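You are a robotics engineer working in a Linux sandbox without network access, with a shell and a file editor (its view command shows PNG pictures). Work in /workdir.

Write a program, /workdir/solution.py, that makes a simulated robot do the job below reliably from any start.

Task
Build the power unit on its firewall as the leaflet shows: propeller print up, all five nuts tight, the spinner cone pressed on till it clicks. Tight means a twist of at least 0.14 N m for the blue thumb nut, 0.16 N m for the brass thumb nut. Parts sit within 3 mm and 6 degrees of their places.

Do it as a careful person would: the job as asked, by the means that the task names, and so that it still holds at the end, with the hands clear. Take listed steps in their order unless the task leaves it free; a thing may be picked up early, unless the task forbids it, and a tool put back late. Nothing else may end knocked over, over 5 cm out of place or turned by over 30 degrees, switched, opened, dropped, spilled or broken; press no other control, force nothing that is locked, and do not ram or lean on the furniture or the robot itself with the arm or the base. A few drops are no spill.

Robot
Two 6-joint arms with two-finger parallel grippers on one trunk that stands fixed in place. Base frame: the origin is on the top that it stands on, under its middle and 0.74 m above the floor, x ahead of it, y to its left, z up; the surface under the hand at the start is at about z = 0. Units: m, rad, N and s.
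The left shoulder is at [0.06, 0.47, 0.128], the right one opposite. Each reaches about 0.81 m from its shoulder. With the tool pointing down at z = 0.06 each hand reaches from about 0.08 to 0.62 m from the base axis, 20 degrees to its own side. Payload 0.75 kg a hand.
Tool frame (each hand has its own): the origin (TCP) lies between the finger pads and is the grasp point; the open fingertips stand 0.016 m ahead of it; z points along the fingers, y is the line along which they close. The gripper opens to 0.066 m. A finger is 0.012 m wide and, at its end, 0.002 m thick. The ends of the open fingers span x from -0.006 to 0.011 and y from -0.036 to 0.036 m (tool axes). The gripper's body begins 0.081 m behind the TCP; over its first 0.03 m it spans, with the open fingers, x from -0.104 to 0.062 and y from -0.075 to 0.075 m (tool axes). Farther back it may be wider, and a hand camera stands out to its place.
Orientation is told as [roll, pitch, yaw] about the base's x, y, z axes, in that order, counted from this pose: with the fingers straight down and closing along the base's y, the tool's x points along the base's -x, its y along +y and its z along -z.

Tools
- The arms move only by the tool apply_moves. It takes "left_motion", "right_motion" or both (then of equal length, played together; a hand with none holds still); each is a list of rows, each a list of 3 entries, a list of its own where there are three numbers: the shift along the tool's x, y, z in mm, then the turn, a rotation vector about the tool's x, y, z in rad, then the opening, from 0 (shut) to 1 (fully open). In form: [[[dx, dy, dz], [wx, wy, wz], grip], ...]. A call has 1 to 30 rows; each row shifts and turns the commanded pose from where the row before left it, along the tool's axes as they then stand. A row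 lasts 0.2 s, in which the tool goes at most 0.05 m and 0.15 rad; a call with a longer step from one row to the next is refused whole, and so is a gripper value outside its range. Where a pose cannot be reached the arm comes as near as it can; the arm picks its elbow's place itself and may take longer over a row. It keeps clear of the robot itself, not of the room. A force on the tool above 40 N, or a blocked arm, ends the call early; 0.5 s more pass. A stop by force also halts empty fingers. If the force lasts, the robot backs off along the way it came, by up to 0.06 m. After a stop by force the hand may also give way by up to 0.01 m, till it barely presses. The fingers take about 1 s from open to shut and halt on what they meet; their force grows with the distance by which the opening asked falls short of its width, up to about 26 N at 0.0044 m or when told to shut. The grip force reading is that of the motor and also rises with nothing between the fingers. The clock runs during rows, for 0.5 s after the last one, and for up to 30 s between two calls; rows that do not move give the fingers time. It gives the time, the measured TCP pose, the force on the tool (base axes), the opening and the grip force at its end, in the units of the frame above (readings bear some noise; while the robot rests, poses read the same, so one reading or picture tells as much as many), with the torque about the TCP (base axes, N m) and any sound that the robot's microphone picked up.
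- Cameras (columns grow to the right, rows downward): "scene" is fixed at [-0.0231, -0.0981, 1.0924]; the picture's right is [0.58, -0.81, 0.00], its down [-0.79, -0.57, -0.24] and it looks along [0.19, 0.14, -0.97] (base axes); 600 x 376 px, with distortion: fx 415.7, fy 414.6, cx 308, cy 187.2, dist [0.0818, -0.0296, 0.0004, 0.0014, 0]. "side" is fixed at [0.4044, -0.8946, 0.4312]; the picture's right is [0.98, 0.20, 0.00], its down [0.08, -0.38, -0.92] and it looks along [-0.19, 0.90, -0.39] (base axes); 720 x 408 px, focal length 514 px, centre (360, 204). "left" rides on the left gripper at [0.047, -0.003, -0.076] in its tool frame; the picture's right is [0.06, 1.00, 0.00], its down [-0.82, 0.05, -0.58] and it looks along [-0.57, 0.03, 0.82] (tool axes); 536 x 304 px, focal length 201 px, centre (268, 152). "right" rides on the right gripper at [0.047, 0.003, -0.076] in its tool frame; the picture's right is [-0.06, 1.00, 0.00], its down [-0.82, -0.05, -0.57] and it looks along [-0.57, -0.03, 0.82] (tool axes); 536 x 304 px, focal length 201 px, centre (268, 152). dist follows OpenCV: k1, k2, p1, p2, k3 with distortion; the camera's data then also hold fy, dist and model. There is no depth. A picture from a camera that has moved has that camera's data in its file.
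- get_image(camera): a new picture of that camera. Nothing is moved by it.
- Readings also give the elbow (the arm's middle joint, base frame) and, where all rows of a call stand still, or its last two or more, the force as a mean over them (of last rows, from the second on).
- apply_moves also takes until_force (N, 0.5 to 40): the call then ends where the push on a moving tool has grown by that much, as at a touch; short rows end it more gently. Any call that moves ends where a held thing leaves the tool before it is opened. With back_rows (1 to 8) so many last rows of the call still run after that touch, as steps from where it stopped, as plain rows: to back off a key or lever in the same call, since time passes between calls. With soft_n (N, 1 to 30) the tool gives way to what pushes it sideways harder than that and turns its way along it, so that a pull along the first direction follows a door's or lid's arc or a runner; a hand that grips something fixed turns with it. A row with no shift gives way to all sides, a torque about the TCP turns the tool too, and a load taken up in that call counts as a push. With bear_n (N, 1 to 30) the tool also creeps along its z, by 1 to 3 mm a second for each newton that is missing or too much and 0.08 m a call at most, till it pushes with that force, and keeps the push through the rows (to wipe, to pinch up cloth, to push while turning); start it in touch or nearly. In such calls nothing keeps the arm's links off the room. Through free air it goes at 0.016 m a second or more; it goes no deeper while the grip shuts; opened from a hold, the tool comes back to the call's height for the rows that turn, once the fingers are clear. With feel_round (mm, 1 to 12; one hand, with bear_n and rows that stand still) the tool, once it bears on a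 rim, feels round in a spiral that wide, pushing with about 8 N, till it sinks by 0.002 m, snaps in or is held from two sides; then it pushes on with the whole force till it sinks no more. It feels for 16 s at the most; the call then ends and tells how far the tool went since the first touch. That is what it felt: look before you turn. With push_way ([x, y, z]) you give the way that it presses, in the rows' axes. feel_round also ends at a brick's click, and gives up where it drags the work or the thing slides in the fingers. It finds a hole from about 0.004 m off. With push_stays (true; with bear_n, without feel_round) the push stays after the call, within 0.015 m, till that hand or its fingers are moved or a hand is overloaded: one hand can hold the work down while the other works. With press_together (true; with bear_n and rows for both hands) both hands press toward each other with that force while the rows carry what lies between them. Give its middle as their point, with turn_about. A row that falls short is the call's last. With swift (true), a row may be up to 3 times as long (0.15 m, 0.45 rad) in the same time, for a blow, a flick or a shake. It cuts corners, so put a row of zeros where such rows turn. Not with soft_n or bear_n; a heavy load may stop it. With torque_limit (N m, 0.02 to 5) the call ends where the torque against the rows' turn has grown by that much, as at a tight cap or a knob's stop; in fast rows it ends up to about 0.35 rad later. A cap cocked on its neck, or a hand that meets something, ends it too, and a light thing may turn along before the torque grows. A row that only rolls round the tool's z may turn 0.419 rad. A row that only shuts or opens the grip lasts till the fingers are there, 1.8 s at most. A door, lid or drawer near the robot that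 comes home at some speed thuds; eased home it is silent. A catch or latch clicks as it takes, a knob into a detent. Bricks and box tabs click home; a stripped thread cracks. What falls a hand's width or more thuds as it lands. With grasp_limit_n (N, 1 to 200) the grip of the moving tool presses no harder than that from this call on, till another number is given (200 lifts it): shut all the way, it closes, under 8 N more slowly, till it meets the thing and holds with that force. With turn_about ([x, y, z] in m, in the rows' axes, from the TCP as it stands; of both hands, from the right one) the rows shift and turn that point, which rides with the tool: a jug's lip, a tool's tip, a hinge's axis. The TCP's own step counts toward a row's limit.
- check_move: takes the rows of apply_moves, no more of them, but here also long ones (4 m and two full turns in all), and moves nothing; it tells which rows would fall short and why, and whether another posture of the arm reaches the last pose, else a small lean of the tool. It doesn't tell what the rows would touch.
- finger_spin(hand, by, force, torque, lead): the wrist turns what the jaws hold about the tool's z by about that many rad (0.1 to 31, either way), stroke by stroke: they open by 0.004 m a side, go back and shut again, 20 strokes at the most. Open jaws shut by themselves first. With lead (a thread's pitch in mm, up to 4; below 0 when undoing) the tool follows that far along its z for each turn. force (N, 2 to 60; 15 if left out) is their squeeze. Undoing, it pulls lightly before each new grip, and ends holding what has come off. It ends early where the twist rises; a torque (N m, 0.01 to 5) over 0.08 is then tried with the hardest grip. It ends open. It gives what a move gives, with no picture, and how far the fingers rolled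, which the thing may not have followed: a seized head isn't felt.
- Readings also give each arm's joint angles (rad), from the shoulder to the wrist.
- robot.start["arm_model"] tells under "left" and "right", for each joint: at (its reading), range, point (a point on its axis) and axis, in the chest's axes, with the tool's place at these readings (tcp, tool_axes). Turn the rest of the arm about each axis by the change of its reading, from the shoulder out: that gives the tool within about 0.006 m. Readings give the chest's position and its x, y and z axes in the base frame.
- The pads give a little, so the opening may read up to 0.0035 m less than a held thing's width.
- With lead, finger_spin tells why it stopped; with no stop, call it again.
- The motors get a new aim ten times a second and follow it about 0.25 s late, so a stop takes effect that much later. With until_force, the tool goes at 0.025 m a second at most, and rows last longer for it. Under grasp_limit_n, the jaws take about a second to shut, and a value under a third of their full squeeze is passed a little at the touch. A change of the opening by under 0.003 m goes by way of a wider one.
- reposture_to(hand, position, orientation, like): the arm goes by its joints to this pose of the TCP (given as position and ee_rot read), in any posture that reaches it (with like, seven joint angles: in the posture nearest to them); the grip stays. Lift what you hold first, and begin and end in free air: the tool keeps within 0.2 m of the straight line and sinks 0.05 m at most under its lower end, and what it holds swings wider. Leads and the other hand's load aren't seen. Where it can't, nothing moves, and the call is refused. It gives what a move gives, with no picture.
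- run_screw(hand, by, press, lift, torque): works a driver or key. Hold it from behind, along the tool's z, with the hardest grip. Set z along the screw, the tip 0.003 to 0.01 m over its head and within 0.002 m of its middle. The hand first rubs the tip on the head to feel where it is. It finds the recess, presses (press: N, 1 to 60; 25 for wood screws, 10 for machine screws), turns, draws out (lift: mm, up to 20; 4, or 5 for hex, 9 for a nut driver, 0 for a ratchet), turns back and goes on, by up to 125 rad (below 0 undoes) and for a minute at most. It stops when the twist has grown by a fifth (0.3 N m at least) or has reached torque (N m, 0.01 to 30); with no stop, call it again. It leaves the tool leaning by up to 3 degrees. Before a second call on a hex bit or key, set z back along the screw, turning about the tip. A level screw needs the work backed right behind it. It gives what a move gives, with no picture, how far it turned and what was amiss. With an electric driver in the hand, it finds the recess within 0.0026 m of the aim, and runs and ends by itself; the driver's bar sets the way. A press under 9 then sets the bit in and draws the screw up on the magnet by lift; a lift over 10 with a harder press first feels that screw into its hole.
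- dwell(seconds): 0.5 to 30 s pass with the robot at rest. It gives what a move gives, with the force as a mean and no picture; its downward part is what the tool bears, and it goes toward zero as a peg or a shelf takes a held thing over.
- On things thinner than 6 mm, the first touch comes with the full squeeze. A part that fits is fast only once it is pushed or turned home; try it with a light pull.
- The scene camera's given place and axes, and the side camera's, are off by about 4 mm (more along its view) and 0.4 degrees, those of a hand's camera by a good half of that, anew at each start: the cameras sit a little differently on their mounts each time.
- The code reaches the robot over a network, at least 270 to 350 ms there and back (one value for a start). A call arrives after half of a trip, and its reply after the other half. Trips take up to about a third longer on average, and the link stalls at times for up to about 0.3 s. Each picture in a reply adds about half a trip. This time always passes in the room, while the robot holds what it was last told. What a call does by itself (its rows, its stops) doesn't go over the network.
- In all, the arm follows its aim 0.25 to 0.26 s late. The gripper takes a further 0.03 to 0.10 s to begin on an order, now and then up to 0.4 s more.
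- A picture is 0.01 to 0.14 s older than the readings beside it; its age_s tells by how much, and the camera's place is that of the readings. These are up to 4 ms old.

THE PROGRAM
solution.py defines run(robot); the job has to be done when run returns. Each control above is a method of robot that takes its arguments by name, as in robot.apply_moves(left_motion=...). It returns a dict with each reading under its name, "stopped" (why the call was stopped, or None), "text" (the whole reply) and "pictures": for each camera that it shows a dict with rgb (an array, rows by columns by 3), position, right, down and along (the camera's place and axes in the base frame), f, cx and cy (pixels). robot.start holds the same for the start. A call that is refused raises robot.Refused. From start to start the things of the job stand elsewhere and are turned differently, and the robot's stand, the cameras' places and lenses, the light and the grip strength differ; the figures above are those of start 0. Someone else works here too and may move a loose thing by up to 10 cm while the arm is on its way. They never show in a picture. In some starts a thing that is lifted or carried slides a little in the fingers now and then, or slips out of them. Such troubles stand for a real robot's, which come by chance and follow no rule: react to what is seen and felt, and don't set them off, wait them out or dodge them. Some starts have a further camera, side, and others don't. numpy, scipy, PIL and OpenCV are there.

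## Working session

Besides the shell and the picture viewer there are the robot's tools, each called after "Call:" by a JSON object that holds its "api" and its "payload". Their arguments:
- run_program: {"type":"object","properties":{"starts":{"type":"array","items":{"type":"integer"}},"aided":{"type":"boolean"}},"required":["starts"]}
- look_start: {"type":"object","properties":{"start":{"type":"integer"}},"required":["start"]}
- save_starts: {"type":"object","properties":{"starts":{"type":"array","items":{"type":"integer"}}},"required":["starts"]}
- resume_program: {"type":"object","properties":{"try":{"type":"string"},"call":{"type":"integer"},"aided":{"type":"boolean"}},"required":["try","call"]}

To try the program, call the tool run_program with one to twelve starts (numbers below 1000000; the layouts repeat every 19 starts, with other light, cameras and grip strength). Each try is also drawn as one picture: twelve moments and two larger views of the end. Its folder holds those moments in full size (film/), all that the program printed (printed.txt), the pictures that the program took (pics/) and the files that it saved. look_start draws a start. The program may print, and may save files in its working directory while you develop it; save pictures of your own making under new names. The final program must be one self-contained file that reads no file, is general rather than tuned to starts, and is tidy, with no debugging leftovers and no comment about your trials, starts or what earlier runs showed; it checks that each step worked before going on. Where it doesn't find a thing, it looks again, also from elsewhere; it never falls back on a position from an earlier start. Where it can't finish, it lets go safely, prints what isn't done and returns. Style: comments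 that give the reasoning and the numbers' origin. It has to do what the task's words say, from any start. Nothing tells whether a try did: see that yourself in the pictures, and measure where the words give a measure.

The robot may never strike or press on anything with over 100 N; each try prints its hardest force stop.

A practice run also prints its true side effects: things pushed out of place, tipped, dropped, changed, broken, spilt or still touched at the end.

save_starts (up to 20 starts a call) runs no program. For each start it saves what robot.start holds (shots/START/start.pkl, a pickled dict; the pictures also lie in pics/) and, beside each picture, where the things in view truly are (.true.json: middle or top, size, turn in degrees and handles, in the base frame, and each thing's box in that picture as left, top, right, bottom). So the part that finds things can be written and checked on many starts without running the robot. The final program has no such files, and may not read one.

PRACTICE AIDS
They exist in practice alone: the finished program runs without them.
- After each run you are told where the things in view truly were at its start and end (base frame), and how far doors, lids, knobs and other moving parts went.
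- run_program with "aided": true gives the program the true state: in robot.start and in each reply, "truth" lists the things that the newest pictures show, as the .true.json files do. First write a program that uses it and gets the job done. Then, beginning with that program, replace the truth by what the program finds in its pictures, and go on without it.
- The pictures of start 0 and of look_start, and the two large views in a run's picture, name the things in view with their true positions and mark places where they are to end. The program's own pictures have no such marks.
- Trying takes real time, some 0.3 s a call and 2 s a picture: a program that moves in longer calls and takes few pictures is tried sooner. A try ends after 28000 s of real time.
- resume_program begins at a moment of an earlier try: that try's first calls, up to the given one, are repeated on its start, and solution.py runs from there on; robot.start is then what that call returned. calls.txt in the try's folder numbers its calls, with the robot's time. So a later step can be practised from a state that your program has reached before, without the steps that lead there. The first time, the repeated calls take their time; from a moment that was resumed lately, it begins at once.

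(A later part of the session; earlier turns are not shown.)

```bash
cd /workdir && cat src/a_geom.py src/b_dims.py src/g_cell.py src/h_plan.py
```

```text
from collections import namedtuple
from dataclasses import dataclass, replace
from functools import cached_property

import cv2
import numpy as np

# ------------------------------------------------------------------------------------------------
# Geometry. Poses are 4 x 4 matrices. "World" is the stand's own frame: the origin lies on the
# table under the middle of the firewall, with the axes along the board's edges (about the base's).
# ------------------------------------------------------------------------------------------------
MM = 1e-3
DEG = np.pi / 180
EX, EY, EZ = np.eye(3)
DOWN = np.diag([-1.0, 1.0, -1.0])      # the tool's axes with the fingers straight down, yaw 0


def turn(v):
    return cv2.Rodrigues(np.asarray(v, float))[0]


def turn_of(R):
    """The rotation vector of R; exact for tiny angles too, which OpenCV rounds to zero."""
    s = np.array([R[2, 1] - R[1, 2], R[0, 2] - R[2, 0], R[1, 0] - R[0, 1]]) / 2
    return s if s @ s < 1e-6 and np.trace(R) > 0 else cv2.Rodrigues(R)[0].ravel()


def pose(p=(0, 0, 0), R=np.eye(3)):
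    M = np.eye(4)
    M[:3, :3], M[:3, 3] = R, p
    return M


def inverse(M):
    return pose(-M[:3, :3].T @ M[:3, 3], M[:3, :3].T)


def apply(M, points):
    return np.asarray(points) @ M[:3, :3].T + M[:3, 3]


def nudged(M, x):
    """M shifted by x[:3] and turned about its own origin by x[3:], both in world axes."""
    return pose(M[:3, 3] + x[:3], turn(x[3:]) @ M[:3, :3])


def difference(A, B):
    """The x for which nudged(B, x) is A."""
    return np.r_[A[:3, 3] - B[:3, 3], turn_of(A[:3, :3] @ B[:3, :3].T)]


def raised(M, dz):
    return pose(dz * EZ) @ M


def length(v):
    return np.linalg.norm(v, axis=-1)


def unit(v):
    return v / (length(v)[..., None] + 1e-12)


def wrap(a, period=2 * np.pi):
    return (a + period / 2) % period - period / 2


def bearing(v):
    return np.arctan2(v[1], v[0])


def heading(a):
    return np.array([np.cos(a), np.sin(a), 0.0])


def swing(a, b):
    """The shortest rotation vector that takes the direction a to b."""
    c = np.cross(a, b)
    return unit(c) * np.arctan2(length(c), np.dot(a, b))


def hand_pose(p, yaw, lean=0.0):
    """A tool pose whose camera faces along yaw; lean > 0 points the fingers that way too."""
    return pose(p, turn(yaw * EZ) @ turn(-lean * EY) @ DOWN)


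def ring(radius, z, n=24):
    a = np.arange(n) * 2 * np.pi / n
    return np.c_[radius * np.cos(a), radius * np.sin(a), np.full(n, z)]


# ------------------------------------------------------------------------------------------------
# Dimensions (m) of the hand and the kit, measured in calibrated hand-camera pictures.
# ------------------------------------------------------------------------------------------------
OPEN = 0.066
TIP = np.array([0.003, 0, 0.016])            # the middle of the fingers' ends in the tool frame
PINCH = np.array([0.0025, 0, 0.012])         # where they hold a part
WRIST = np.array([0, 0, -0.2])               # where the wrist's three axes meet
BOARD_MIDDLE, BOARD_HALF, BOARD_TOP = np.array([-0.0198, 0.00055]), np.array([0.165, 0.44]), 0.012
WORK_AREA = np.array([[-0.44, -0.63], [0.22, 0.62]])         # the table before the leaflet
GRID = 0.0501                                # the board's ruling, centred on the board
BASE_HALF, BASE_TOP = np.array([0.07, 0.08]), 0.028
PLY_HALF, PLY_TOP = 0.052, 0.034
STUDS = 0.0372 * np.array([[1, 1], [1, -1], [-1, -1], [-1, 1]])
STUD_TOP, SHAFT_TOP = 0.075, 0.137
# The board's three wooden rests (backplate, washer, propeller) and its four bare pegs.
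RESTS, REST_TOP = BOARD_MIDDLE + np.array([[-0.09, -0.15], [-0.09, -0.235], [0.09, -0.26]]), 0.022
PEGS = BOARD_MIDDLE + np.array([[-0.09, y] for y in (0.12, 0.18, 0.24, 0.3)])


def finger_points(width, side):
    """Points on the outline of the finger on the tool's +y (side 1) or -y, at an opening."""
    # Along z: the two x edges, how far the inner face stands back from the tip's, the thickness.
    table = np.array([[-68, -27, 27, 7, 21], [-50, -25, 25, 5.5, 20], [-30, -18, 19, 4, 16],
                      [-15, -13, 15, 2.5, 10.5], [0, -7.5, 11, 1.2, 4.5], [16, -2, 8.5, 0, 1.5]])
    z = np.r_[-68:-20:10, -19:17:5]
    low, high, back, thick = (np.interp(z, table[:, 0], column) for column in table.T[1:])
    return MM * np.vstack([np.c_[x, side * (width / 2 / MM + y), z]
                           for x in (low, (low + high) / 2, high) for y in (back, back + thick)])


def _body_points():
    """Points on the rest of the hand: the box in front, its stalk, the rail, the camera, the motor."""
    boxes = [(-120, -60, 26, -148, -88), (-60, -35, 14, -135, -108), (-27, 27, 76, -112, -68),
             (30, 63, 9, -100, -70), (-38, 38, 32, -225, -112)]
    points = []
    for x0, x1, y, z0, z1 in boxes:
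        grid = np.stack(np.meshgrid(*[np.linspace(a, b, int((b - a) / 22) + 2)
                                      for a, b in ((x0, x1), (-y, y), (z0, z1))]), -1).reshape(-1, 3)
        points.append(grid[((grid == [x0, -y, z0]) | (grid == [x1, y, z1])).any(1)])
    points = np.vstack(points)
    return MM * points[points[:, 2] < np.interp(points[:, 0], [-120, -93], [-110, -87]) + 100 * (points[:, 0] > -90)]


BODY = _body_points()


def floor_at(p):
    """The height of the bare table, board, rest or stand under the points."""
    xy = np.asarray(p)[..., :2]
    return np.select([(abs(xy) < PLY_HALF).all(-1), (abs(xy) < BASE_HALF).all(-1),
                      (length(xy[..., None, :] - RESTS) < 0.006).any(-1),
                      (abs(xy - BOARD_MIDDLE) < BOARD_HALF).all(-1)], [PLY_TOP, BASE_TOP, REST_TOP, BOARD_TOP], 0.0)


# ------------------------------------------------------------------------------------------------
# The work cell: both arms, what they have seen, and moves that keep clear of it.
# ------------------------------------------------------------------------------------------------
class Cell:
    STAND_GUESS = np.array([0.35, 0.01])     # in the base frame: the middle of the space that both arms reach
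    # Left-hand poses (x, y, z, yaw, lean) in the base frame, mirrored for the right: high above every
    # part, and unlike enough for the calibration to tell the joints' offsets apart.
    CALIBRATION = [(0.30, 0.12, 0.22, -45, 0), (0.30, 0.10, 0.18, -90, 0), (0.30, 0.23, 0.19, -90, -12),
                   (0.36, 0.22, 0.19, 0, 15), (0.25, 0.22, 0.19, 0, 0), (0.27, 0.33, 0.25, -40, 0)]
    PARKED = (0.26, 0.43, 0.22, -10, 0)

    def __init__(self, robot):
        self.robot = robot
        self.arms = [Arm(robot, side, self.STAND_GUESS) for side in ("left", "right")]
        self.parts = [Part(kind) for kind in KINDS for _ in range(kind.count)]
        self.fixed, self.visits = None, []
        self.working = None      # the arm that isn't parked
        self.perch = None        # the joints, in free air, from which its hand has gone down
        self.held = None         # the part in its fingers, and the part's pose in the tool frame

    @staticmethod
    def posture(arm, x, y, z, yaw, lean):
        mirror = 1 if arm.side == "left" else -1
        return arm.joints(hand_pose(apply(arm.cal.foot(), [x, mirror * y, z]), mirror * yaw * DEG, lean * DEG))

    def look(self, arm):
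        """Takes a picture, which also refines the arm's calibration."""
        picture = self.robot.get_image(camera=arm.side)["pictures"][arm.side]
        q = arm.chain.solve(camera_pose(picture) @ inverse(arm.cal.mount), arm.q)
        C, cov = arm.cal.predict(q)
        view = View(picture, C)
        view.hide_fingers(arm.cal.tool(q), arm.opening)
        match = BoardMatch(view)
        found = match.fit(C, cov) if arm.cal.sightings else match.first_fit(C, cov)
        if found:
            arm.cal.add(q, *found)
        view.tool = view.C @ inverse(arm.cal.eye())
        return view

    def calibrate(self):
        """Finds the stand, and each arm's errors. Gives the pictures taken once they were known."""
        views = []
        for arm in self.arms:
            arm.through([self.posture(arm, *self.PARKED)])
        for arm in self.arms:
            for _ in range(3):
                for place in self.CALIBRATION:
                    arm.through([self.posture(arm, *place)])
                    views += [self.look(arm)][:len(arm.cal.sightings) > 2]
                if len(arm.cal.sightings) >= 5:
                    break
            else:
                raise Trouble("the firewall stand and its board were not found")
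            arm.through([self.posture(arm, *self.PARKED)])
        self.fixed = fixed_solids(self.arms)
        return views

    def solids(self, without=None):
        return np.vstack([self.fixed] + [ball_solids(part.balls) for part in self.parts if part is not without])

    def travel(self, arm, q, width=None):
        """Takes an arm to the joints q, opening its empty fingers to a width on the way. Only one arm
        works at a time; the other waits by its foot."""
        if self.working not in (None, arm):
            self.park()
        self.working = arm
        part, H = self.held or (None, None)
        balls = hand_balls(max(arm.opening, width or 0), placed(H, part.kind.balls) if part else np.zeros((0, 4)))
        knots = route(arm, q, balls, np.vstack([self.solids(part), CLUTTER]))
        if width:
            arm.grip = min(width / OPEN, 1)
        self.perch = None
        arm.through(knots)
        self.perch = q

    def withdraw(self):
        """Takes the working hand straight up to the height from which it came down."""
        arm = self.working
        rise = 0 if self.perch is None else arm.cal.tool(self.perch)[2, 3] - arm.tool[2, 3]
        if rise > 0.003:
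            arm.through(arm.straight(raised(arm.tool, rise), arm.q) or [self.perch], speed=0.5)

    def park(self):
        if self.working:
            self.travel(self.working, self.posture(self.working, *self.PARKED))
        self.working, self.perch = None, None

    def visit(self, point, distance, without=None, arms=None):
        """Takes a picture of a point, from a side that it hasn't been seen from if there is one.
        Gives a list of the one view, or of none."""
        def cost(option):
            arm, (own, yaw, q) = option
            again = sum(max(1.3 - abs(wrap(yaw - side)), 0) for place, side in self.visits if length(place - point) < 0.02)
            return own + 2.5 * again + 0.6 * abs(q - arm.q) @ REACH_PER_JOINT + 0.7 * (arm is not self.working)

        solids = self.solids(without)
        options = [(arm, viewpoint) for arm in arms or self.arms for viewpoint in viewpoints(arm, point, solids, distance)]
        for arm, (_, yaw, q) in sorted(options, key=cost)[:3]:
            try:
                self.travel(arm, q, OPEN)
            except NoWay:
                continue
            self.visits = self.visits[-40:] + [(point, yaw)]
            return [self.look(arm)]
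        return []

    def survey(self):
        """Looks over the whole table, each arm on its own side."""
        places = [(0.06, 0.44), (0.06, 0.26), (0.06, 0.08), (-0.12, 0.08), (-0.3, 0.08), (-0.3, 0.26), (-0.12, 0.26), (-0.12, 0.44)]
        return [view for arm, mirror in zip(self.arms, (1, -1)) for x, y in places
                for view in self.visit(np.array([x, mirror * y, BOARD_TOP]), 0.27, arms=[arm])]

    def refresh(self, views, near=None):
        """Finds missing parts in the views, and parts that have been moved to within 0.1 m of near."""
        def free(point):
            solids = self.solids()
            solids[:len(self.fixed), 7] = 0
            return clearance(np.array([[*point[:2], floor_at(point) + 0.011, 0]]), solids[FLOORS:]) > 0.002

        def still_there(part):
            return sureness(fit_part(part.kind, part.pose, LOOSE, best_views(views, part.middle))) > SURE

        for kind in KINDS:
            loose = [part for part in self.parts if part.kind is kind and not part.fitted]
            if not loose or (near is None and all(part.pose is not None for part in loose)):
                continue
            places = [xy for xy in clue_places(kind, views) if free(xy)]
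            places = [xy for xy, resident in zip(RESTS, (BACKPLATE, WASHER, PROPELLER))
                      if resident is kind and loose[0].pose is None] + places
            tried = 0
            for xy in places:
                missing = [part for part in loose if part.pose is None]
                seen = best_views(views, np.r_[xy, floor_at(xy) + kind.height / 2])
                if len(seen) < 2 or not (missing or near is not None and length(xy - near[:2]) < 0.1):
                    continue
                tried += 1
                if tried > (4 + 5 * kind.count if missing else 1 + kind.count // 2):
                    break
                found = Part(kind, (fit := recognise(kind, xy, seen)).pose)
                if sureness(fit) > SURE and (free(found.middle) or floor_at(xy) == REST_TOP):
                    moved = [part for part in loose if part.pose is not None
                             and length(part.middle - found.middle) < 0.125 and not still_there(part)]
                    for part in (missing + sorted(moved, key=lambda part: length(part.middle - found.middle)))[:1]:
                        part.pose = found.pose

    def hunt(self, part, near=None, views=(), surveys=3):
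        """Looks for a part: in the views at hand, about its last place, and then all over the table.
        Tells whether it was found."""
        def round_about():
            return [view for step in ring(0.09, 0, 5) for view in self.visit(np.r_[near[:2], BOARD_TOP] + step, 0.25)]

        def close_by():
            return [view for _ in range(2) for view in self.visit(np.r_[near[:2], BOARD_TOP], 0.27)]

        part.pose, views = None, list(views)
        for look_on in [list] + ([] if near is None else [close_by, round_about]) + [self.survey] * surveys:
            views += look_on()
            if views:
                self.refresh(views)
            if part.pose is not None:
                return True
        return False

    def inspect(self, part):
        """Measures a loose part's pose from two sides, close by."""
        for _ in range(4):
            if part.pose is None and not self.hunt(part):
                raise Hopeless(f"a {part.kind.name} was not found")
            point, views = part.middle, []
            for count in (2, 1):
                views += [view for _ in range(count) for view in self.visit(point, 0.2, part)]
                fit = recognise(part.kind, point, views)
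                if len(fit.shares) > 1 and np.sort(fit.shares)[-2:].mean() > SURE - 0.05:
                    part.pose = fit.pose
                    self.refresh(views, point)
                    return
            self.hunt(part, point, views, surveys=0)
        raise Trouble(f"a {part.kind.name} could not be seen well enough")


# ------------------------------------------------------------------------------------------------
# Planning a carry: which arm takes a part, from which side and at what lean, and where it goes.
# The hand always comes down and goes up straight, with its fingers closing along a level line.
# ------------------------------------------------------------------------------------------------
# A tool pose in which the fingers take or leave a part, and the joints high above it.
Stance = namedtuple("Stance", "cost M high")
# hold: the tool in the part's frame; goal: the part's pose where it is left.
Carry = namedtuple("Carry", "cost arm hold pick put goal")
YAWS = np.arange(24) * 15 * DEG
LEANS = np.arange(-45, 61, 3.75) * DEG       # beyond these the hand's body would lie on the table
NUT_GRIP = np.array([0, 0, PINCH[2]])        # a nut that is to be turned sits on the last joint's axis


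def spread(kind, leaving=False):
    """The opening with which the fingers come to a part, or leave it."""
    return min(kind.width + (0.012 if leaving else 0.018), OPEN)


def fingertips(kind, M):
    """How high the fingers' lowest points are above the floor when they hold a part."""
    tips = apply(M, np.vstack([finger_points(kind.width, side) for side in (1, -1)]))
    return (tips[:, 2] - floor_at(tips)).min()


def pinching(kind, P, yaw, lean):
    """The tool's pose that pinches a part, a little higher up if the fingertips would meet the floor."""
    M = hand_pose(apply(P, kind.pinch * EZ), yaw, lean) @ pose(-PINCH)
    return raised(M, np.clip(min(0.002, kind.height / 4) - fingertips(kind, M), 0, 0.004))


def pin_top(kind):
    return STUD_TOP if kind in (SPACER, MOTOR, BLUE_NUT) else SHAFT_TOP


class Planner:
    """Plans for one part among all the others. With slack, the fingers may come so much too near to
    loose parts, and push them aside a little."""

    def __init__(self, cell, part, slack=0.0):
        self.arms, self.part, self.kind = cell.arms, part, part.kind
        self.solids = np.vstack([cell.fixed] + [ball_solids(other.balls - [0, 0, 0, 0 if other.fitted else slack])
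                                                for other in cell.parts if other is not part])
        self.standing = self.solids[2:]      # all but the table and the board
        self.balls = [hand_balls(spread(part.kind, leaving)) for leaving in (False, True)]
        # A reversible part may stand on either end.
        self.ends = [part.pose] + [part.pose @ pose(self.kind.height * EZ, turn(np.pi * EX))] * self.kind.reversible

    def stance(self, arm, M, P, leaving, top=0.0):
        """None if the arm can't do M and the way up from it, till hand and part P are clear of top."""
        if not 0.17 < length(apply(M, WRIST) - arm.shoulder) < arm.span:
            return None
        balls = placed(M, self.balls[leaving])
        if clearance(balls, self.solids) < -0.001:
            return None
        lowest = min((balls[:, 2] - balls[:, 3]).min(), apply(P, self.kind.points)[:, 2].min())
        rise = max(HIGH - lowest, top + 0.016 - P[2, 3], 0.02)
        q = arm.joints(M)
        high = None if q is None else arm.joints(raised(M, rise), q)
        if high is None:
            return None
        gap = min(clearance(balls + [0, 0, dz, 0], self.solids) for dz in (0.008, 0.03))
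        gap = min(gap, arm_clearance(arm, q, self.balls[leaving][-1:], self.solids),
                  arm_clearance(arm, high, self.balls[leaving], self.solids))
        if gap < -0.0005:
            return None
        return Stance(0.5 * (strain(q) + strain(high)) + 250 * max(0.006 - gap, 0), M, high)

    def direct(self, goal, most_lean):
        """The best carry that takes an upright part to its goal on a pin, or None."""
        kind, P, best = self.kind, min(self.ends, key=tilt_of), None
        if tilt_of(P) > 3 * DEG:
            return None
        # The propeller's blades and the cone's slots leave two sides to hold them by.
        yaws = [0, np.pi] if kind.symmetry == 2 else YAWS
        for lean in np.array([0, 6, -6, 12, -12, 18, -18, 24, -24, 30, -30, 36]) * DEG:
            leaning = 4 * abs(lean)
            if abs(lean) > most_lean or best and best.cost < leaning + 0.2:
                break
            for arm in self.arms:
                puts = [(yaw, self.stance(arm, pinching(kind, goal, bearing(goal[:3, 0]) + yaw, lean), goal, True, pin_top(kind)))
                        for yaw in yaws]
                puts = [(yaw, put) for yaw, put in puts if put]
                for yaw in yaws if puts else ():
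                    pick = self.stance(arm, pinching(kind, P, bearing(P[:3, 0]) + yaw, lean), P, False)
                    for other, put in puts if pick else ():
                        cost = leaning + pick.cost + 1.5 * put.cost
                        if abs(wrap((other - yaw) * kind.symmetry)) < 1e-6 and (not best or cost < best.cost):
                            best = Carry(cost, arm, inverse(P) @ pick.M, pick, put, goal @ pose(R=turn((other - yaw) * EZ)))
        return best

    def over_nut(self):
        """The arm and the stance for turning a nut on its thread: upright if at all possible."""
        P = self.part.pose
        for lean in np.array([0, 2, 4, 7]) * DEG:
            options = [(arm, self.stance(arm, hand_pose(apply(P, self.kind.pinch * EZ), yaw, lean) @ pose(-NUT_GRIP), P, True))
                       for arm in self.arms for yaw in YAWS]
            if any(stance for _, stance in options):
                return min((option for option in options if option[1]), key=lambda option: option[1].cost)
        raise Hopeless(f"no hand can stand over a {self.kind.name}")

    def spots(self, arm, taker):
        """Level places with room round them, the handiest for both arms first."""
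        radius, places = min(self.kind.radius, 0.06), []
        for xy in np.mgrid[-0.3:0.13:0.025, -0.45:0.46:0.025].reshape(2, -1).T:
            floors = floor_at(np.r_[xy, 0] + ring(radius + 0.012, 0, 8))
            far = np.array([length(xy - hand.shoulder[:2]) for hand in (arm, taker)])
            if np.ptp(floors) == 0 and floors[0] <= BOARD_TOP and far.max() < 0.66:
                gap = clearance(np.array([[*xy, floors[0] + z, radius] for z in (0.01, 0.07)]), self.standing)
                if gap > 0.012:
                    awkward = (np.maximum(far - [0.5, 0.48], 0) + np.maximum(0.27 - far, 0)).sum()
                    places.append((15 * awkward + 40 * max(0.045 - gap, 0) + length(xy - self.part.middle[:2]), *xy, floors[0]))
        return [np.array(place[1:]) for place in sorted(places)[:30:3]]

    def picks(self, arm):
        """For each tilt that the part would have under an upright hand: the best way to take it."""
        best = {}
        for P in self.ends:
            axis = P[:3, 2]
            for yaw in YAWS + bearing(axis if tilt_of(P) % np.pi > 0.02 else P[:3, 0]):
                askew = abs(axis @ heading(yaw + np.pi / 2))
                along_blades = self.kind is not PROPELLER or abs(P[:3, 0] @ heading(yaw)) > 0.98
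                for lean in LEANS[::2] if askew < 0.17 and along_blades else ():
                    pick = self.stance(arm, pinching(self.kind, P, yaw, lean), P, False)
                    key = round(wrap(lean + np.arctan2(axis @ heading(yaw), axis[2])) / (7.5 * DEG))
                    if pick and (cost := pick.cost + 1.5 * abs(lean) + 8 * askew) < best.get(key, [np.inf])[0]:
                        best[key] = cost, arm, pick, inverse(P) @ pick.M
        return list(best.values())

    def aside(self, goal, picks=None):
        """The best carry that stands the part upright on a free spot, from where the arm that is best
        placed for the goal can take it. If it can't be turned that far, it is left lying there."""
        kind, options = self.kind, []
        taker = min(self.arms, key=lambda arm: length(goal[:3, 3] - arm.shoulder))
        # It falls upright while its pinched point is over its foot; half of that angle is used.
        tolerance = 0.55 * np.arctan2(length(kind.points[kind.points[:, 2] < 0.001, :2]).max(), max(kind.pinch, kind.radius / 2))
        for cost, arm, pick, hold in picks or sum(map(self.picks, self.arms), []):
            for lean in LEANS:
                tilt = tilt_of(hand_pose(np.zeros(3), 0, lean) @ inverse(hold))
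                rest = min([0, *kind.resting], key=lambda rest: abs(tilt - rest * DEG))
                off = abs(tilt - rest * DEG)
                if off < (8 * DEG if rest else tolerance):
                    options.append((cost + 1.5 * abs(lean) + 2 * off / tolerance + rest / 12 + 0.5 * (arm is not taker),
                                    arm, pick, hold, lean))
        spots = {arm: self.spots(arm, taker) or self.spots(arm, arm) for arm in self.arms}
        best, refused = None, set()
        for cost, arm, pick, hold, lean in sorted(options, key=lambda option: option[0])[:200]:
            if best and best.cost < cost + 0.6:
                break
            before = best
            for rank, spot in enumerate(() if (arm, lean) in refused else spots[arm]):
                for yaw in YAWS[::2]:
                    P = on_floor(kind, spot, hand_pose(spot, yaw, lean)[:3, :3] @ hold[:3, :3].T, spot[2])
                    # Fingers that reach below a thin part's foot meet the floor first.
                    P = raised(P, max(0.0008 - fingertips(kind, P @ hold), 0))
                    put = self.stance(arm, P @ hold, P, True)
                    if (put and (not best or cost + put.cost + 0.1 * rank < best.cost)
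                            and clearance(placed(P, kind.balls), self.standing) > 0.008):
                        best = Carry(cost + put.cost + 0.1 * rank, arm, hold, pick, put, P)
                if best is not before and rank >= 1:
                    break
            if best is None and abs(lean) > 30 * DEG:
                refused.add((arm, lean))
        return best
```

```bash
cd /workdir && cat dev/t_dbg.py dev/t_job.py dev/f1.py dev/f2.py dev/mk.py dev/sub.py; ls runs | tail -30
```

```text
import pickle,time,os,sys,traceback
LOG=[]
go=run
START=int(os.getcwd().split('start')[-1]) if 'start' in os.getcwd() else -1
OUT=open('out.txt','w',buffering=1) if START>=0 else sys.stdout
SPY=[None]
def P(*a): print('%d %.0f %.0f'%(SPY[0].n,SPY[0].t,time.process_time()),*a,file=OUT)
class Spy:
    def __init__(s,r): s.r=r; s.start=r.start; s.Refused=r.Refused; s.n=0; s.t=0; s.truth=r.start.get('truth'); SPY[0]=s; s.last=None
    def __getattr__(s,n):
        def f(**k):
            o=getattr(s.r,n)(**k); s.n+=1; s.t=o.get('t',s.t); s.last=o
            LOG.append((n,k,{a:b for a,b in o.items() if a not in('pictures','truth')}))
            if o.get('truth'): s.truth=o['truth']
            b=brief(o).split('|',1)
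            if n!='get_image' and len(b)>1: P('   >>',b[1][:260])
            return o
        return f
def brief(r):
    return ' | '.join(l for l in r['text'].split('\n') if not l.startswith(('left_','right_','chest','left joints','right joints'))).replace('; the commanded pose is now the measured one','')
TAG=['']; SAID=[]; _print=print
def print(*a,**k):
    if k: return _print(*a,**k)
    SAID.append(' '.join(map(str,a))[:90]); P('PRINT',*a)
_look=Cell.look
def look(self,arm):
    k=len(arm.cal.sightings); pred=arm.cal.camera(arm.q)[0]
    view=_look(self,arm); d=difference(view.C,pred); pic=self.robot.last['pictures'][arm.side]
    if len(arm.cal.sightings)==k or abs(d[:3]).max()>0.001: P('   look',arm.side,len(arm.cal.sightings)>k,(d[:3]/MM).round(1),(d[3:]/DEG).round(2))
    pic=dict(pic); pic['png']=cv2.imencode('.png',pic.pop('rgb'))[1]
    LOG.append(('view',arm.side,dict(pic=pic,C=view.C,tool=view.tool,opening=arm.opening,tag=TAG[0] or sys._getframe(1).f_code.co_name,n=self.robot.n,truth=self.robot.last.get('truth'),ok=len(arm.cal.sightings)>k)))
    view.n=self.robot.n
    return view
Cell.look=look
def truths(robot,name,truth=None):
    st=[t for t in robot.start['truth'] if 'stand' in t['name']][0]
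    return [(np.array(t['centre'])-np.r_[st['centre'][:2],0],t) for t in (truth or robot.start['truth']) if name in t['name']]
def run(robot):
    robot=Spy(robot); np.set_printoptions(suppress=True,linewidth=200)
    try: go(robot)
    except Exception: P(traceback.format_exc()); print('CRASH')
    finally: P('END'); _print(*SAID[-3:],'| t %.0f'%robot.t,sep=' ; '); pickle.dump((robot.start,LOG),open('log.pkl','wb'))
NAME={SPACER:'spacer',MOTOR:'electric',BLUE_NUT:'blue',BACKPLATE:'backplate',PROPELLER:'wooden',WASHER:'washer',BRASS_NUT:'brass',CONE:'cone'}
def r1(x,n=1): return np.round(x,n).tolist()
def versus(kind,Pz):
    R=SPY[0]
    if Pz is None: return 'None'
    m=apply(Pz,kind.middle[:3,3]); s='at %s tilt %.1f'%(r1(m/MM),tilt_of(Pz)/DEG)+(' yaw %.1f'%(bearing(Pz[:3,0])/DEG) if kind.symmetry else '')
    if not R.start.get('truth'): return s
    c=truths(R,NAME[kind],R.truth)
    if not c: return s+' (no truth)'
    q,t=min(c,key=lambda c:length(c[0]-m))
    return s+' ERR %s true tilt %d'%(r1((m-q)/MM),t['tilt'])+(' dyaw %.1f'%(wrap(bearing(Pz[:3,0])-t['yaw']*DEG,2*np.pi/kind.symmetry)/DEG) if kind.symmetry else '')
def wrapm(cls,name,before=None,after=None):
    f=getattr(cls,name)
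    def g(self,*a,**k):
        if before: before(self,*a,**k)
        o=f(self,*a,**k)
        if after: after(self,o,*a,**k)
        return o
    setattr(cls,name,g)
FITS=[]
_fit=fit_part
def fit_part(kind,prior,cov,views,*a,**k):
    o=_fit(kind,prior,cov,views,*a,**k); who=sys._getframe(1).f_code.co_name
    if who in('take','gauge','on_pin'):
        P('     fit',who,r1(o.shares,2),'merit %.0f'%o.merit,'d',r1(difference(o.pose,prior)[:3]/MM),r1(difference(o.pose,prior)[3:]/DEG))
        LOG.append(('fit',who,dict(kind=kind.name,prior=prior,cov=cov,n=[v.n for v in views],pose=o.pose,shares=o.shares)))
    return o
lean=lambda M: np.arccos(-M[2,2])/DEG
AIM=[None]
wrapm(Cell,'inspect',lambda s,p:P('INSPECT',p.kind.name),lambda s,o,p:P('  inspected',versus(p.kind,p.pose)))
wrapm(Cell,'hunt',lambda s,p,*a,**k:P('  HUNT',p.kind.name,a[:1],k),lambda s,o,p,*a,**k:P('  hunted',o,versus(p.kind,p.pose)))
wrapm(Cell,'survey',lambda s:P('SURVEY',[p.kind.name for p in s.parts if p.pose is None][:3]))
wrapm(Job,'plan',None,lambda s,o,*a:P('  plan','direct' if o[1] else 'ASIDE',o[0].arm.side,'cost %.1f lean %.0f/%.0f'%(o[0].cost,lean(o[0].pick.M),lean(o[0].put.M)),'goal',r1(o[0].goal[:3,3]/MM),'tilt %.0f'%(tilt_of(o[0].goal)/DEG),'q',r1(o[0].put.high,2)))
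wrapm(Job,'take',None,lambda s,o,p,c:P('  taken opening',c.arm.opening,'pinch',r1(apply(s.cell.held[1],p.kind.pinch*EZ)/MM)))
wrapm(Job,'gauge',None,lambda s,o:P('  gauged',versus(s.cell.held[0].kind,s.cell.working.tool@o),'bias',r1((o[:3,3]-s.cell.held[1][:3,3])/MM)))
wrapm(Job,'press_home',None,lambda s,o,k,f,g:P('  pressed',o,r1((apply(s.cell.working.tool,f)-g[:3,3])/MM)))
wrapm(Job,'on_pin',None,lambda s,o,p:P('  on_pin',versus(p.kind,o if o is not None else p.pose),'' if o is not None else 'NOT SEEN'))
wrapm(Job,'spin_down',lambda s,n,st:P('SCREW',n.kind.name,r1(n.pose[:3,3]/MM)))
wrapm(Job,'recover',lambda s,g:P('  RECOVER',s.cell.working and s.cell.working.opening))
wrapm(Job,'put_down',None,lambda s,o,c:P('  put down'))
wrapm(Job,'do',lambda s,st:P('STEP',st.kind.name),lambda s,o,st:[P('   state',p.kind.name,versus(p.kind,p.pose)) for p in s.cell.parts if p.kind is PROPELLER and p.fitted])
def _g(s,o,point,target,*a,**k):
    AIM[0]=point,target; P('     glide to z %.1f off'%(target[2]/MM),r1((apply(s.tool,point)-target)/MM),'F',r1(s.force))
wrapm(Arm,'glide',None,_g)
wrapm(Arm,'bear',None,lambda s,o,n,w,**k:P('     bear',n,'%.1f'%(w/MM),'off',r1((apply(s.tool,AIM[0][0])-AIM[0][1])/MM),'F',r1(s.force)))
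def _r(s,o,a,*b,**k):
    if a>0: P('     roll %.2f'%a,o,'at %.2f tw %.3f'%(s.rolled,s.twist),'tip',r1((apply(s.tool,NUT_GRIP)-AIM[0][1])/MM),'F',r1(s.force),s.opening)
wrapm(Arm,'roll',None,_r)
import sys,re,glob
for d in sorted(glob.glob('runs/%s_start*'%sys.argv[1])):
    cur=None; print('==',d)
    for l in open(d+'/out.txt'):
        if 'SCREW' in l or 'STEP' in l or 'END' in l:
            if cur: print(cur)
            cur=(l.split()[0]+' '+l.split('nut')[1].strip()+' ') if 'SCREW' in l else None
        elif cur:
            m=re.search(r'roll (\S+) (\w+) at (\S+) tw (\S+) tip \[(\S+), (\S+), (\S+)\]',l)
            if m:
                a=float(m[1]); lat=(float(m[5])**2+float(m[6])**2)**.5
                if a>0.1: cur+=' %s(%.0f,%.0f)'%('' if m[2]=='True' else '!',lat,float(m[7]))
                else: cur+=' t%.0f'%(100*float(m[4]))
            if 'left the tool' in l and '>>' in l: cur+=' LEFT'
            if 'PRINT' in l: cur+=' <'+l.split('PRINT')[1][:22].strip()+'>'
from lv import *
st,L=pickle.load(open('runs/%s/log.pkl'%sys.argv[1],'rb')); a,b=int(sys.argv[2]),int(sys.argv[3])
C=[l for l in L if l[0] not in('view','fit')]; p0=None
for n in range(a,b+1):
    name,k,o=C[n-1]
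    if name!='apply_moves': print(n,name); continue
    side='left' if 'left_motion' in k else 'right'; rows=k[side+'_motion']; M=read_pose(o,side); ch=Chain(st,side)
    q=ch.solve(M,np.array(o[side+'_joint angles'])[Chain.MOVING]); p=M[:3,3]
    if p0 is None: p0=p; q0=q; print(q)
    d=sum(np.array(r[0]) for r in rows); w=sum(np.array(r[1]) for r in rows); _,pts,ax=ch.links(q)
    F=np.array(o[side+'_force']); T=np.array(o[side+'_torque'])
    lead=-np.r_[(ax[:3]*np.cross(pts[4]-pts[:3],F)).sum(1),ax[3:]@T]/Servo.SPRING
    print(n,len(rows),'d',(M[:3,:3]@d).round(1),'w',w.round(3),'g%.2f'%rows[-1][2],'p',((p-p0)/MM).round(1),'dq',((q-q0)[:5]*1e3).round(0),'lead',(lead*1e3).round(0),'op %.4f gf %.1f'%(o[side+'_opening'],o[side+'_grasp_force']),'STOP' if o['stopped'] else '')
import sys,glob
parts=sorted(glob.glob('/workdir/src/*.py'))
txt=''.join(open(p).read() for p in parts)
open('/workdir/dev/core.py','w').write(txt)
if len(sys.argv)>1: txt+=''.join(open(a).read() for a in sys.argv[1:])
open('/workdir/solution.py','w').write(txt.rstrip()+'\n')
def sub(f,a,b,n=1):
    f='/workdir/src/'+f if '/' not in f else f
    s=open(f).read(); assert s.count(a)>=1,(f,a); assert n==0 or s.count(a)==n,(f,a,s.count(a)); open(f,'w').write(s.replace(a,b))
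013_start21
013_start22
013_start23
013_start24
013_start25
013_start26
013_start27
013_start28
013_start29
013_start30
013_start31
014_start20
014_start32
014_start33
014_start34
014_start35
014_start36
014_start37
015_start76
015_start77
015_start80
015_start81
015_start82
015_start85
015_start86
015_start88
015_start89
015_start90
015_start91
015_start92
```

```bash
cd /workdir && python3 dev/f1.py 015 | cut -c1-330
```

```text
== runs/015_start76
340 [-37.2, -37.2, 68.0]  (1,1) (1,0) (0,-0) (1,-0) (1,-1) (1,-2) !(3,-2) t19 t22 t22 t23 t19 t21 t22 t26
401 [37.2, -37.2, 68.0]  (4,5) (2,2) (1,2) (1,2) (1,1) (2,1) !(1,-0) t1 t13 t4 LEFT <right arm: stopped in>
452 [37.2, -37.2, 63.1]  !(1,2) (1,1) t17 t15 t20 t14 t13 t12 t15 t19 LEFT !(14,2) t21 t24 t26 t30
488 [37.2, 37.2, 68.0]  (3,-4) (1,-3) (1,-3) (1,-4) (1,-4) (1,-3) (0,-3) !(2,-2) (1,-2) t14 t14 t20 t18 t18 t21 t14 t20 (0,-1) !(7,0) (6,-2) t13 t13 t21 t20 t19 t19 t22 t11 !(16,-4) t23 t29
577 [-37.2, 37.2, 68.0]  (1,1) (0,1) (0,0) (1,-2) (1,-2) (2,-2) !(3,-2) t14 t21 t28 <a blue nut is stiff b>
630 [-37.2, 37.2, 65.6]  !(1,0) (1,0) t10 t18 t26 t25 t28 <a blue nut is stiff b>
654 [-37.2, 37.2, 65.5]  !(1,-1) (0,-1) t13 t17 t19 t26 t17 t13 t21 t19
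801 [0.0, 0.0, 129.0]  (2,2) (1,-1) (1,-2) (2,-1) (1,-1) (1,-3) !(2,-7) t18 t20 t25 t28
== runs/015_start77
288 [37.2, -37.2, 68.0]  (2,4) (0,0) (1,-4) (1,1) <the fingers don't hol>
321 [37.2, -37.2, 65.2]  (1,3) (1,-0) (1,-5) !(1,-6) (2,-3) t16 t16 t17 t2 t9 t14 t17 t16 LEFT !(16,2) <the fingers don't hol>
366 [37.2, -37.2, 63.0]  !(5,-1) !(17,-6) <the fingers don't hol>
386 [37.2, -37.2, 63.0]  LEFT !(7,6) (2,12) <the fingers don't hol> <Stopped: a blue nut c> <Not done: blue nut, b>
== runs/015_start80
== runs/015_start81
350 [-37.2, -37.2, 68.0]  (1,0) (1,1) (1,0) (1,0) (1,-1) (1,-1) !(1,-2) t21 t23 t16 t13 t14 t10 t7 t18
407 [37.2, -37.2, 68.0]  (1,-0) (1,-0) (0,0) (1,-1) (0,-2) (0,-2) !(2,-3) t23 t25 t24 t17 t17 t13 t6 t18
464 [-37.2, 37.2, 68.0]  (0,-0) (1,-1) (1,-1) (1,-1) (1,-1) (1,-2) !(0,-3) t5 t8 LEFT <right arm: stopped in>
516 [-37.2, 37.2, 63.1]  <the fingers don't hol>
528 [-37.2, 37.2, 63.1]  <the fingers don't hol>
539 [-37.2, 37.2, 63.1]  !(0,-2) (0,-2) t16 t20 t21 t16 t20 t15 t23 t20
566 [37.2, 37.2, 67.5]  (2,3) (2,2) (2,0) (1,0) (2,-1) (1,-2) !(1,-3) t24 t24 t7 t3 t8 LEFT <right arm: stopped in>
618 [37.2, 37.2, 63.0]  !(1,-3) (0,-2) t18 t20 t26 t21 t11 t11 t19 t22
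741 [0.0, 0.0, 128.8]  (0,-1) (0,-2) (0,0) (0,-1) (0,-4) (0,-6) !(9,-6) t21 t21 t18 t27 t32
== runs/015_start82
357 [-37.2, -37.2, 68.0]  (1,0) (1,-0) (1,-1) (1,-2) (1,-3) (1,-4) !(3,-4) t14 t19 t20 t17 t16 t11 t14 t20 LEFT !(13,-4) t13 t15 t12 t13 t20 t20 t21 t18 LEFT !(11,-3) <the fingers don't hol>
430 [-37.2, -37.2, 63.0]  <the fingers don't hol>
442 [-37.2, -37.2, 63.0]  <the fingers don't hol>
453 [-37.2, -37.2, 63.0]  <the fingers don't hol> <Stopped: a blue nut c> <Not done: blue nut, b>
== runs/015_start85
335 [-37.2, -37.2, 68.0]  (1,0) (1,0) (1,-1) (1,-1) (1,-2) (1,-2) !(1,-2) t12 t17 t20 t22 t18 t16 t23 t22
393 [37.2, -37.2, 67.1]  (1,3) (1,1) (1,1) (2,1) (1,0) (1,-0) !(1,-0) t10 t3 t0 t4 t4 t5 t10 t9 !(4,0) <the fingers don't hol>
453 [37.2, -37.2, 63.0]  <the fingers don't hol>
465 [37.2, -37.2, 63.0]  !(2,-0) (2,3) t18 t14 t15 t19 t22 t26 t26 t23 <a blue nut is stiff b>
492 [37.2, -37.2, 66.7]  !(2,0) (1,-1) t24 t29 <a blue nut is stiff b> <Stopped: a blue nut c> <Not done: blue nut, b>
== runs/015_start86
323 [37.2, -37.2, 68.0]  (0,5) (2,4) (1,3) (1,-0) (0,-1) (1,1) !(2,-0) t15 t17 t24 t24 t22 t21 t21 t20
380 [-37.2, -37.2, 68.0]  (1,2) (1,-0) (1,-2) (1,-2) (1,-3) (1,-3) !(1,-4) t16 t14 t15 t21 t17 t24 t24 t24
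438 [37.2, 37.2, 68.0]  (1,2) (1,2) (0,-0) (0,-0) (0,-2) (0,-2) !(0,-3) t14 t21 t23 t23 t23 t22 t20 t19
499 [-37.2, 37.2, 68.0]  (0,1) (0,1) (1,0) (1,-0) (0,-1) (1,-2) !(0,-2) t18 t22 t23 t23 t24 t21 t20 t15
651 [0.0, 0.0, 129.0]  (0,-0) (1,-1) (0,-2) (1,-5) (0,-5) (1,-6) !(1,-7) t26 t24 t23 t32
== runs/015_start88
450 [-37.2, -37.2, 68.0]  (1,0) (1,0) (1,-0) (1,-0) (1,-1) (1,-1) !(2,-2) t22 t27 t26 t18 t21 t19 t14 t14
508 [37.2, -37.2, 67.5]  (0,-0) (0,-0) (1,-2) (0,-1) (0,-2) (0,-2) !(2,-3) t13 t15 t21 t11 t9 t1 t7 t12 !(3,0) t20 t13 t14 t22 t30
575 [-37.2, 37.2, 68.0]  (1,4) (0,3) (1,3) (0,2) (1,2) (1,0) (1,-0) LEFT !(4,2) (5,2) <the fingers don't hol>
626 [-37.2, 37.2, 63.0]  !(3,-0) (2,-0) t24 t25 t28
653 [37.2, 37.2, 68.0]  (2,-3) (2,-3) (2,2) (3,0) (2,0) (2,-3) !(2,-4) t13 LEFT <right arm: stopped in>
701 [37.2, 37.2, 63.0]  !(4,2) (3,-2) t10 t12 t20 t21 t31
848 [0.0, 0.0, 126.7]  (3,0) (1,-0) (0,-2) (1,-3) (1,-4) (1,-5) !(0,-5) t33
== runs/015_start89
394 [37.2, -37.2, 68.0]  (0,1) (1,3) (1,1) (0,-1) (0,-2) (1,0) (1,0) !(0,-2) t15 t20 t18 t20 t23 t13 t15 t12
456 [-37.2, -37.2, 68.0]  LEFT !(1,7) <the fingers don't hol>
472 [-37.2, -37.2, 67.4]  (1,0) (1,1) (1,0) (0,-1) (1,-2) (1,-1) LEFT !(11,-2) t10 t12 t4 t4 t9 t10 LEFT <left arm: stopped in>
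526 [-37.2, -37.2, 63.0]  <the fingers don't hol>
537 [-37.2, -37.2, 63.0]  !(3,-2) (2,-2) t15 t0 t6 t14 t11 t18 t21 t18 !(9,-2) t16 t18 t17 t17 t12 t14 t22 t18 (4,5) LEFT !(10,7) (13,4) <the fingers don't hol> <Stopped: a blue nut c> <Not done: blue nut, b>
== runs/015_start90
303 [-37.2, -37.2, 68.0]  (0,-0) (0,-1) (0,-1) (0,-2) (0,-2) (0,-3) !(0,-3) t18 t19 t12 t9 t12 t15 t17 t22 (4,-3) !(1,-3) (1,-3) t18 t20 t27
374 [37.2, -37.2, 68.0]  (1,2) (1,1) (1,-1) (0,-1) (0,-0) (0,-2) (1,-2) !(0,-2) t15 t9 t12 t16 t22 t17 t25 t22
439 [37.2, 37.2, 68.0]  (0,1) (0,-1) (1,-1) (0,-3) (2,-7) (1,-7) (0,-7) !(1,-3) t12 t16 t15 t16 t11 t13 t14 t19 (3,-3) !(3,0) (2,-2) t20 t17 t12 t19 t30
519 [-37.2, 37.2, 68.0]  (0,1) (1,0) (1,-0) (0,-1) (1,-1) (1,-1) !(1,-2) t18 t27 t26 t26 t25 t17 t15 t13
672 [0.0, 0.0, 129.0]  (1,-2) (1,-5) (1,-5) (1,-5) (1,-4) (1,-6) !(1,-6) t10 t10 t12 t8 t11 t5 t6 t7 (1,4) LEFT <right arm: stopped in>
728 [0.0, 0.0, 121.0]  !(1,-2) (2,6) t5 t11 t15 t11 t10 t7 t1 t0 (1,8) <the fingers don't hol>
757 [0.0, 0.0, 121.0]  !(1,7) (1,7) <the fingers don't hol>
773 [0.0, 0.0, 121.0]  !(1,2) (1,6) <the fingers don't hol> <Stopped: a brass nut> LEFT <Stopped: right arm: s> <Not done: brass nut,>
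== runs/015_start91
318 [37.2, -37.2, 67.9]  (1,-2) (0,0) (0,-0) (1,-1) (1,-0) (1,-1) !(0,-1) t28
371 [-37.2, -37.2, 68.0]  (1,4) (1,3) (1,3) (2,2) (2,2) (1,0) !(2,0) t1 t1 t16 LEFT <left arm: stopped in>
422 [-37.2, -37.2, 63.1]  !(1,-4) (1,-2) t19 t19 t23 t28
448 [37.2, 37.2, 68.0]  (1,0) (1,0) (1,0) (0,0) (1,-0) (0,-2) !(1,-2) t20 t17 t21 t16 t23 t27 t21 t27
506 [-37.2, 37.2, 68.0]  (0,2) (1,1) (0,1) (1,1) (1,0) (1,-1) (1,-1) !(1,-1) (2,-1) t24 t29
== runs/015_start92
390 [-37.2, -37.2, 68.0]  (0,-1) (0,-1) (1,-2) (1,-2) (1,-2) (1,-3) !(1,-1) t17 t14 t16 t13 t19 t22 t24 t17
448 [37.2, -37.2, 68.0]  (1,2) (1,3) (2,3) (2,1) (1,1) (1,2) !(4,1) t17 t20 t25 t18 t16 t14 t12 t15
508 [37.2, 37.2, 68.0]  (0,2) (1,-0) (1,0) (0,-2) (0,0) (0,-3) !(0,-1) t16 t16 t19 t24 t24 t27 t23 t14
566 [-37.2, 37.2, 68.0]  (0,3) (1,2) (0,2) (1,1) (1,1) (1,-0) !(1,-1) t12 t15 t15 t13 t10 t12 t17 t29
723 [0.0, 0.0, 129.0]  (0,-4) (1,-1) (0,-2) (0,-2) (0,-4) (0,-7) !(0,-5) t26 t18 t13 t8 t10 t24 t36
```

```bash
cd /workdir && grep -l finger_spin dev/*.py runs/*/calls.txt 2>/dev/null | head -30; ls runs | cut -c1-3 | uniq -c; cat dev/t_e6.py; ls runs/015_start76 runs/015_start76/* | head -40
```

```text
dev/b4.py
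dev/t_e3.py
runs/008_start3/calls.txt
runs/008_start8/calls.txt
      1 002
      4 003
      2 004
      3 005
      4 006
      2 007
      2 008
      1 009
      2 010
      1 011
      1 012
     12 013
      7 014
     12 015
def check(arm,poses):
    rows=[];A=arm.servo.command
    for B in poses:
        rows.append([((B[:3,3]-A[:3,3])@A[:3,:3]/MM).tolist(),turn_of(A[:3,:3].T@B[:3,:3]).tolist(),arm.grip]); A=B
    return arm.robot.check_move(**{arm.side+'_motion':rows})
def go(robot):
    L,R,_=load(robot,'010_start8/ck_brass.pkl'); arm=R
    p,t=truths(robot,'cone')[0]; out=bearing(p-arm.shoulder); foot=t['foot_top_z'][0]
    arm.line(raised(arm.tool,0.02)); arm.set_grip(OPEN)
    to(arm,hand_pose([*(p[:2]+[0.1,0.05]),0.17],out))
    rng=np.random.default_rng(0); sh=arm.chain.points[1]; data=[]
    for k in range(150):
        o=rng.uniform(0,0.8); r=rng.uniform(0.09,0.2); yaw=o+rng.uniform(-2.6,2.6); lean=rng.choice([0,0,rng.uniform(-0.6,0.6)]); z=rng.uniform(0.015,0.2)
        far=hand_pose([*(sh+0.3*heading(o))[:2],z+0.03],yaw,lean); near=hand_pose([*(sh+r*heading(o))[:2],z],yaw,lean)
        res=check(arm,[far,near]); data.append((far,near,res))
        if k<3: P(res)
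    pickle.dump(data,open('check.pkl','wb'))
    def spy(yaw,back,z,lean):
        M=hand_pose(np.r_[(p-back*heading(yaw))[:2],z],yaw,lean*DEG)
        if arm.joints(M) is None: P('no',yaw,back); return
        to(arm,M); look(arm,'cone')
    H=pick(arm,'cone',p,t,0.012,0.066,lambda t:out+wrap(t['yaw']*DEG-out,np.pi),x=0.003,lean=-18*DEG)
    P('opening',arm.opening)
    xy=np.array([0.03,-0.22]); onto(arm,'cone',H,xy,0.02,0.012,yaw=np.pi/2,release=0.066); arm.line(raised(arm.tool,0.06)); look(arm)
    p,t=now(robot,'cone',np.r_[xy,0]); out=bearing(p-arm.shoulder)
    for dy,back,z,lean in ((-30,0.05,0.08,0),(0,0.03,0.08,25),(45,0.02,0.08,25),(90,0.05,0.09,0),(60,0.0,0.1,0)):
        spy(out+dy*DEG,back,z,lean)
    H=pick(arm,'cone',p,t,0.012,0.066,lambda t:out+wrap(t['yaw']*DEG-out,np.pi),x=0.003,lean=10*DEG)
    P('opening',arm.opening); save(robot,'cone0',H)
    at=onto(arm,'cone',H,np.zeros(2),0.137,None,yaw=np.pi/2); pt=H[:3,3]
    for z in (0.128,0.122,0.118,0.114,0.111,0.108,0.105,0.102,0.099,0.096):
        g=np.r_[0,0,z]; ok=arm.glide(pt,g,free=False); perr(arm,pt,g,'z%.3f'%z); P(brief(arm.reply),arm.opening); look(arm,'press'); tell(robot,'cone',g)
        if not ok or 'click' in arm.reply['text'] or arm.force[2]>25: break
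    save(robot,'cone1',H)
    if 'click' not in arm.reply['text']:
        for n in (10,20,30):
            arm.send([arm.servo.command]*8,bear_n=n); P(n,brief(arm.reply),arm.force); look(arm,'bear'); tell(robot,'cone',g)
            if 'click' in arm.reply['text']: break
    arm.rest_at(arm.tool); arm.set_grip(OPEN); arm.line(raised(arm.tool,0.04)); look(arm,'done'); tell(robot,'cone',g)
    park(arm); look(arm,'done')
runs/015_start76/calls.txt
runs/015_start76/film.png
runs/015_start76/log.pkl
runs/015_start76/out.txt
runs/015_start76/printed.txt
runs/015_start76/solution.py

runs/015_start76:
calls.txt
film
film.png
log.pkl
out.txt
pics
printed.txt
solution.py

runs/015_start76/film:
00_0s.png
01_59s.png
02_99s.png
03_179s.png
04_284s.png
05_443s.png
06_617s.png
07_849s.png
08_1045s.png
09_1287s.png
10_1504s.png
11_1773s.png

runs/015_start76/pics:
000_left.json
000_left.png
000_right.json
000_right.png
000_scene.json
000_scene.png
000_side.json
000_side.png
```

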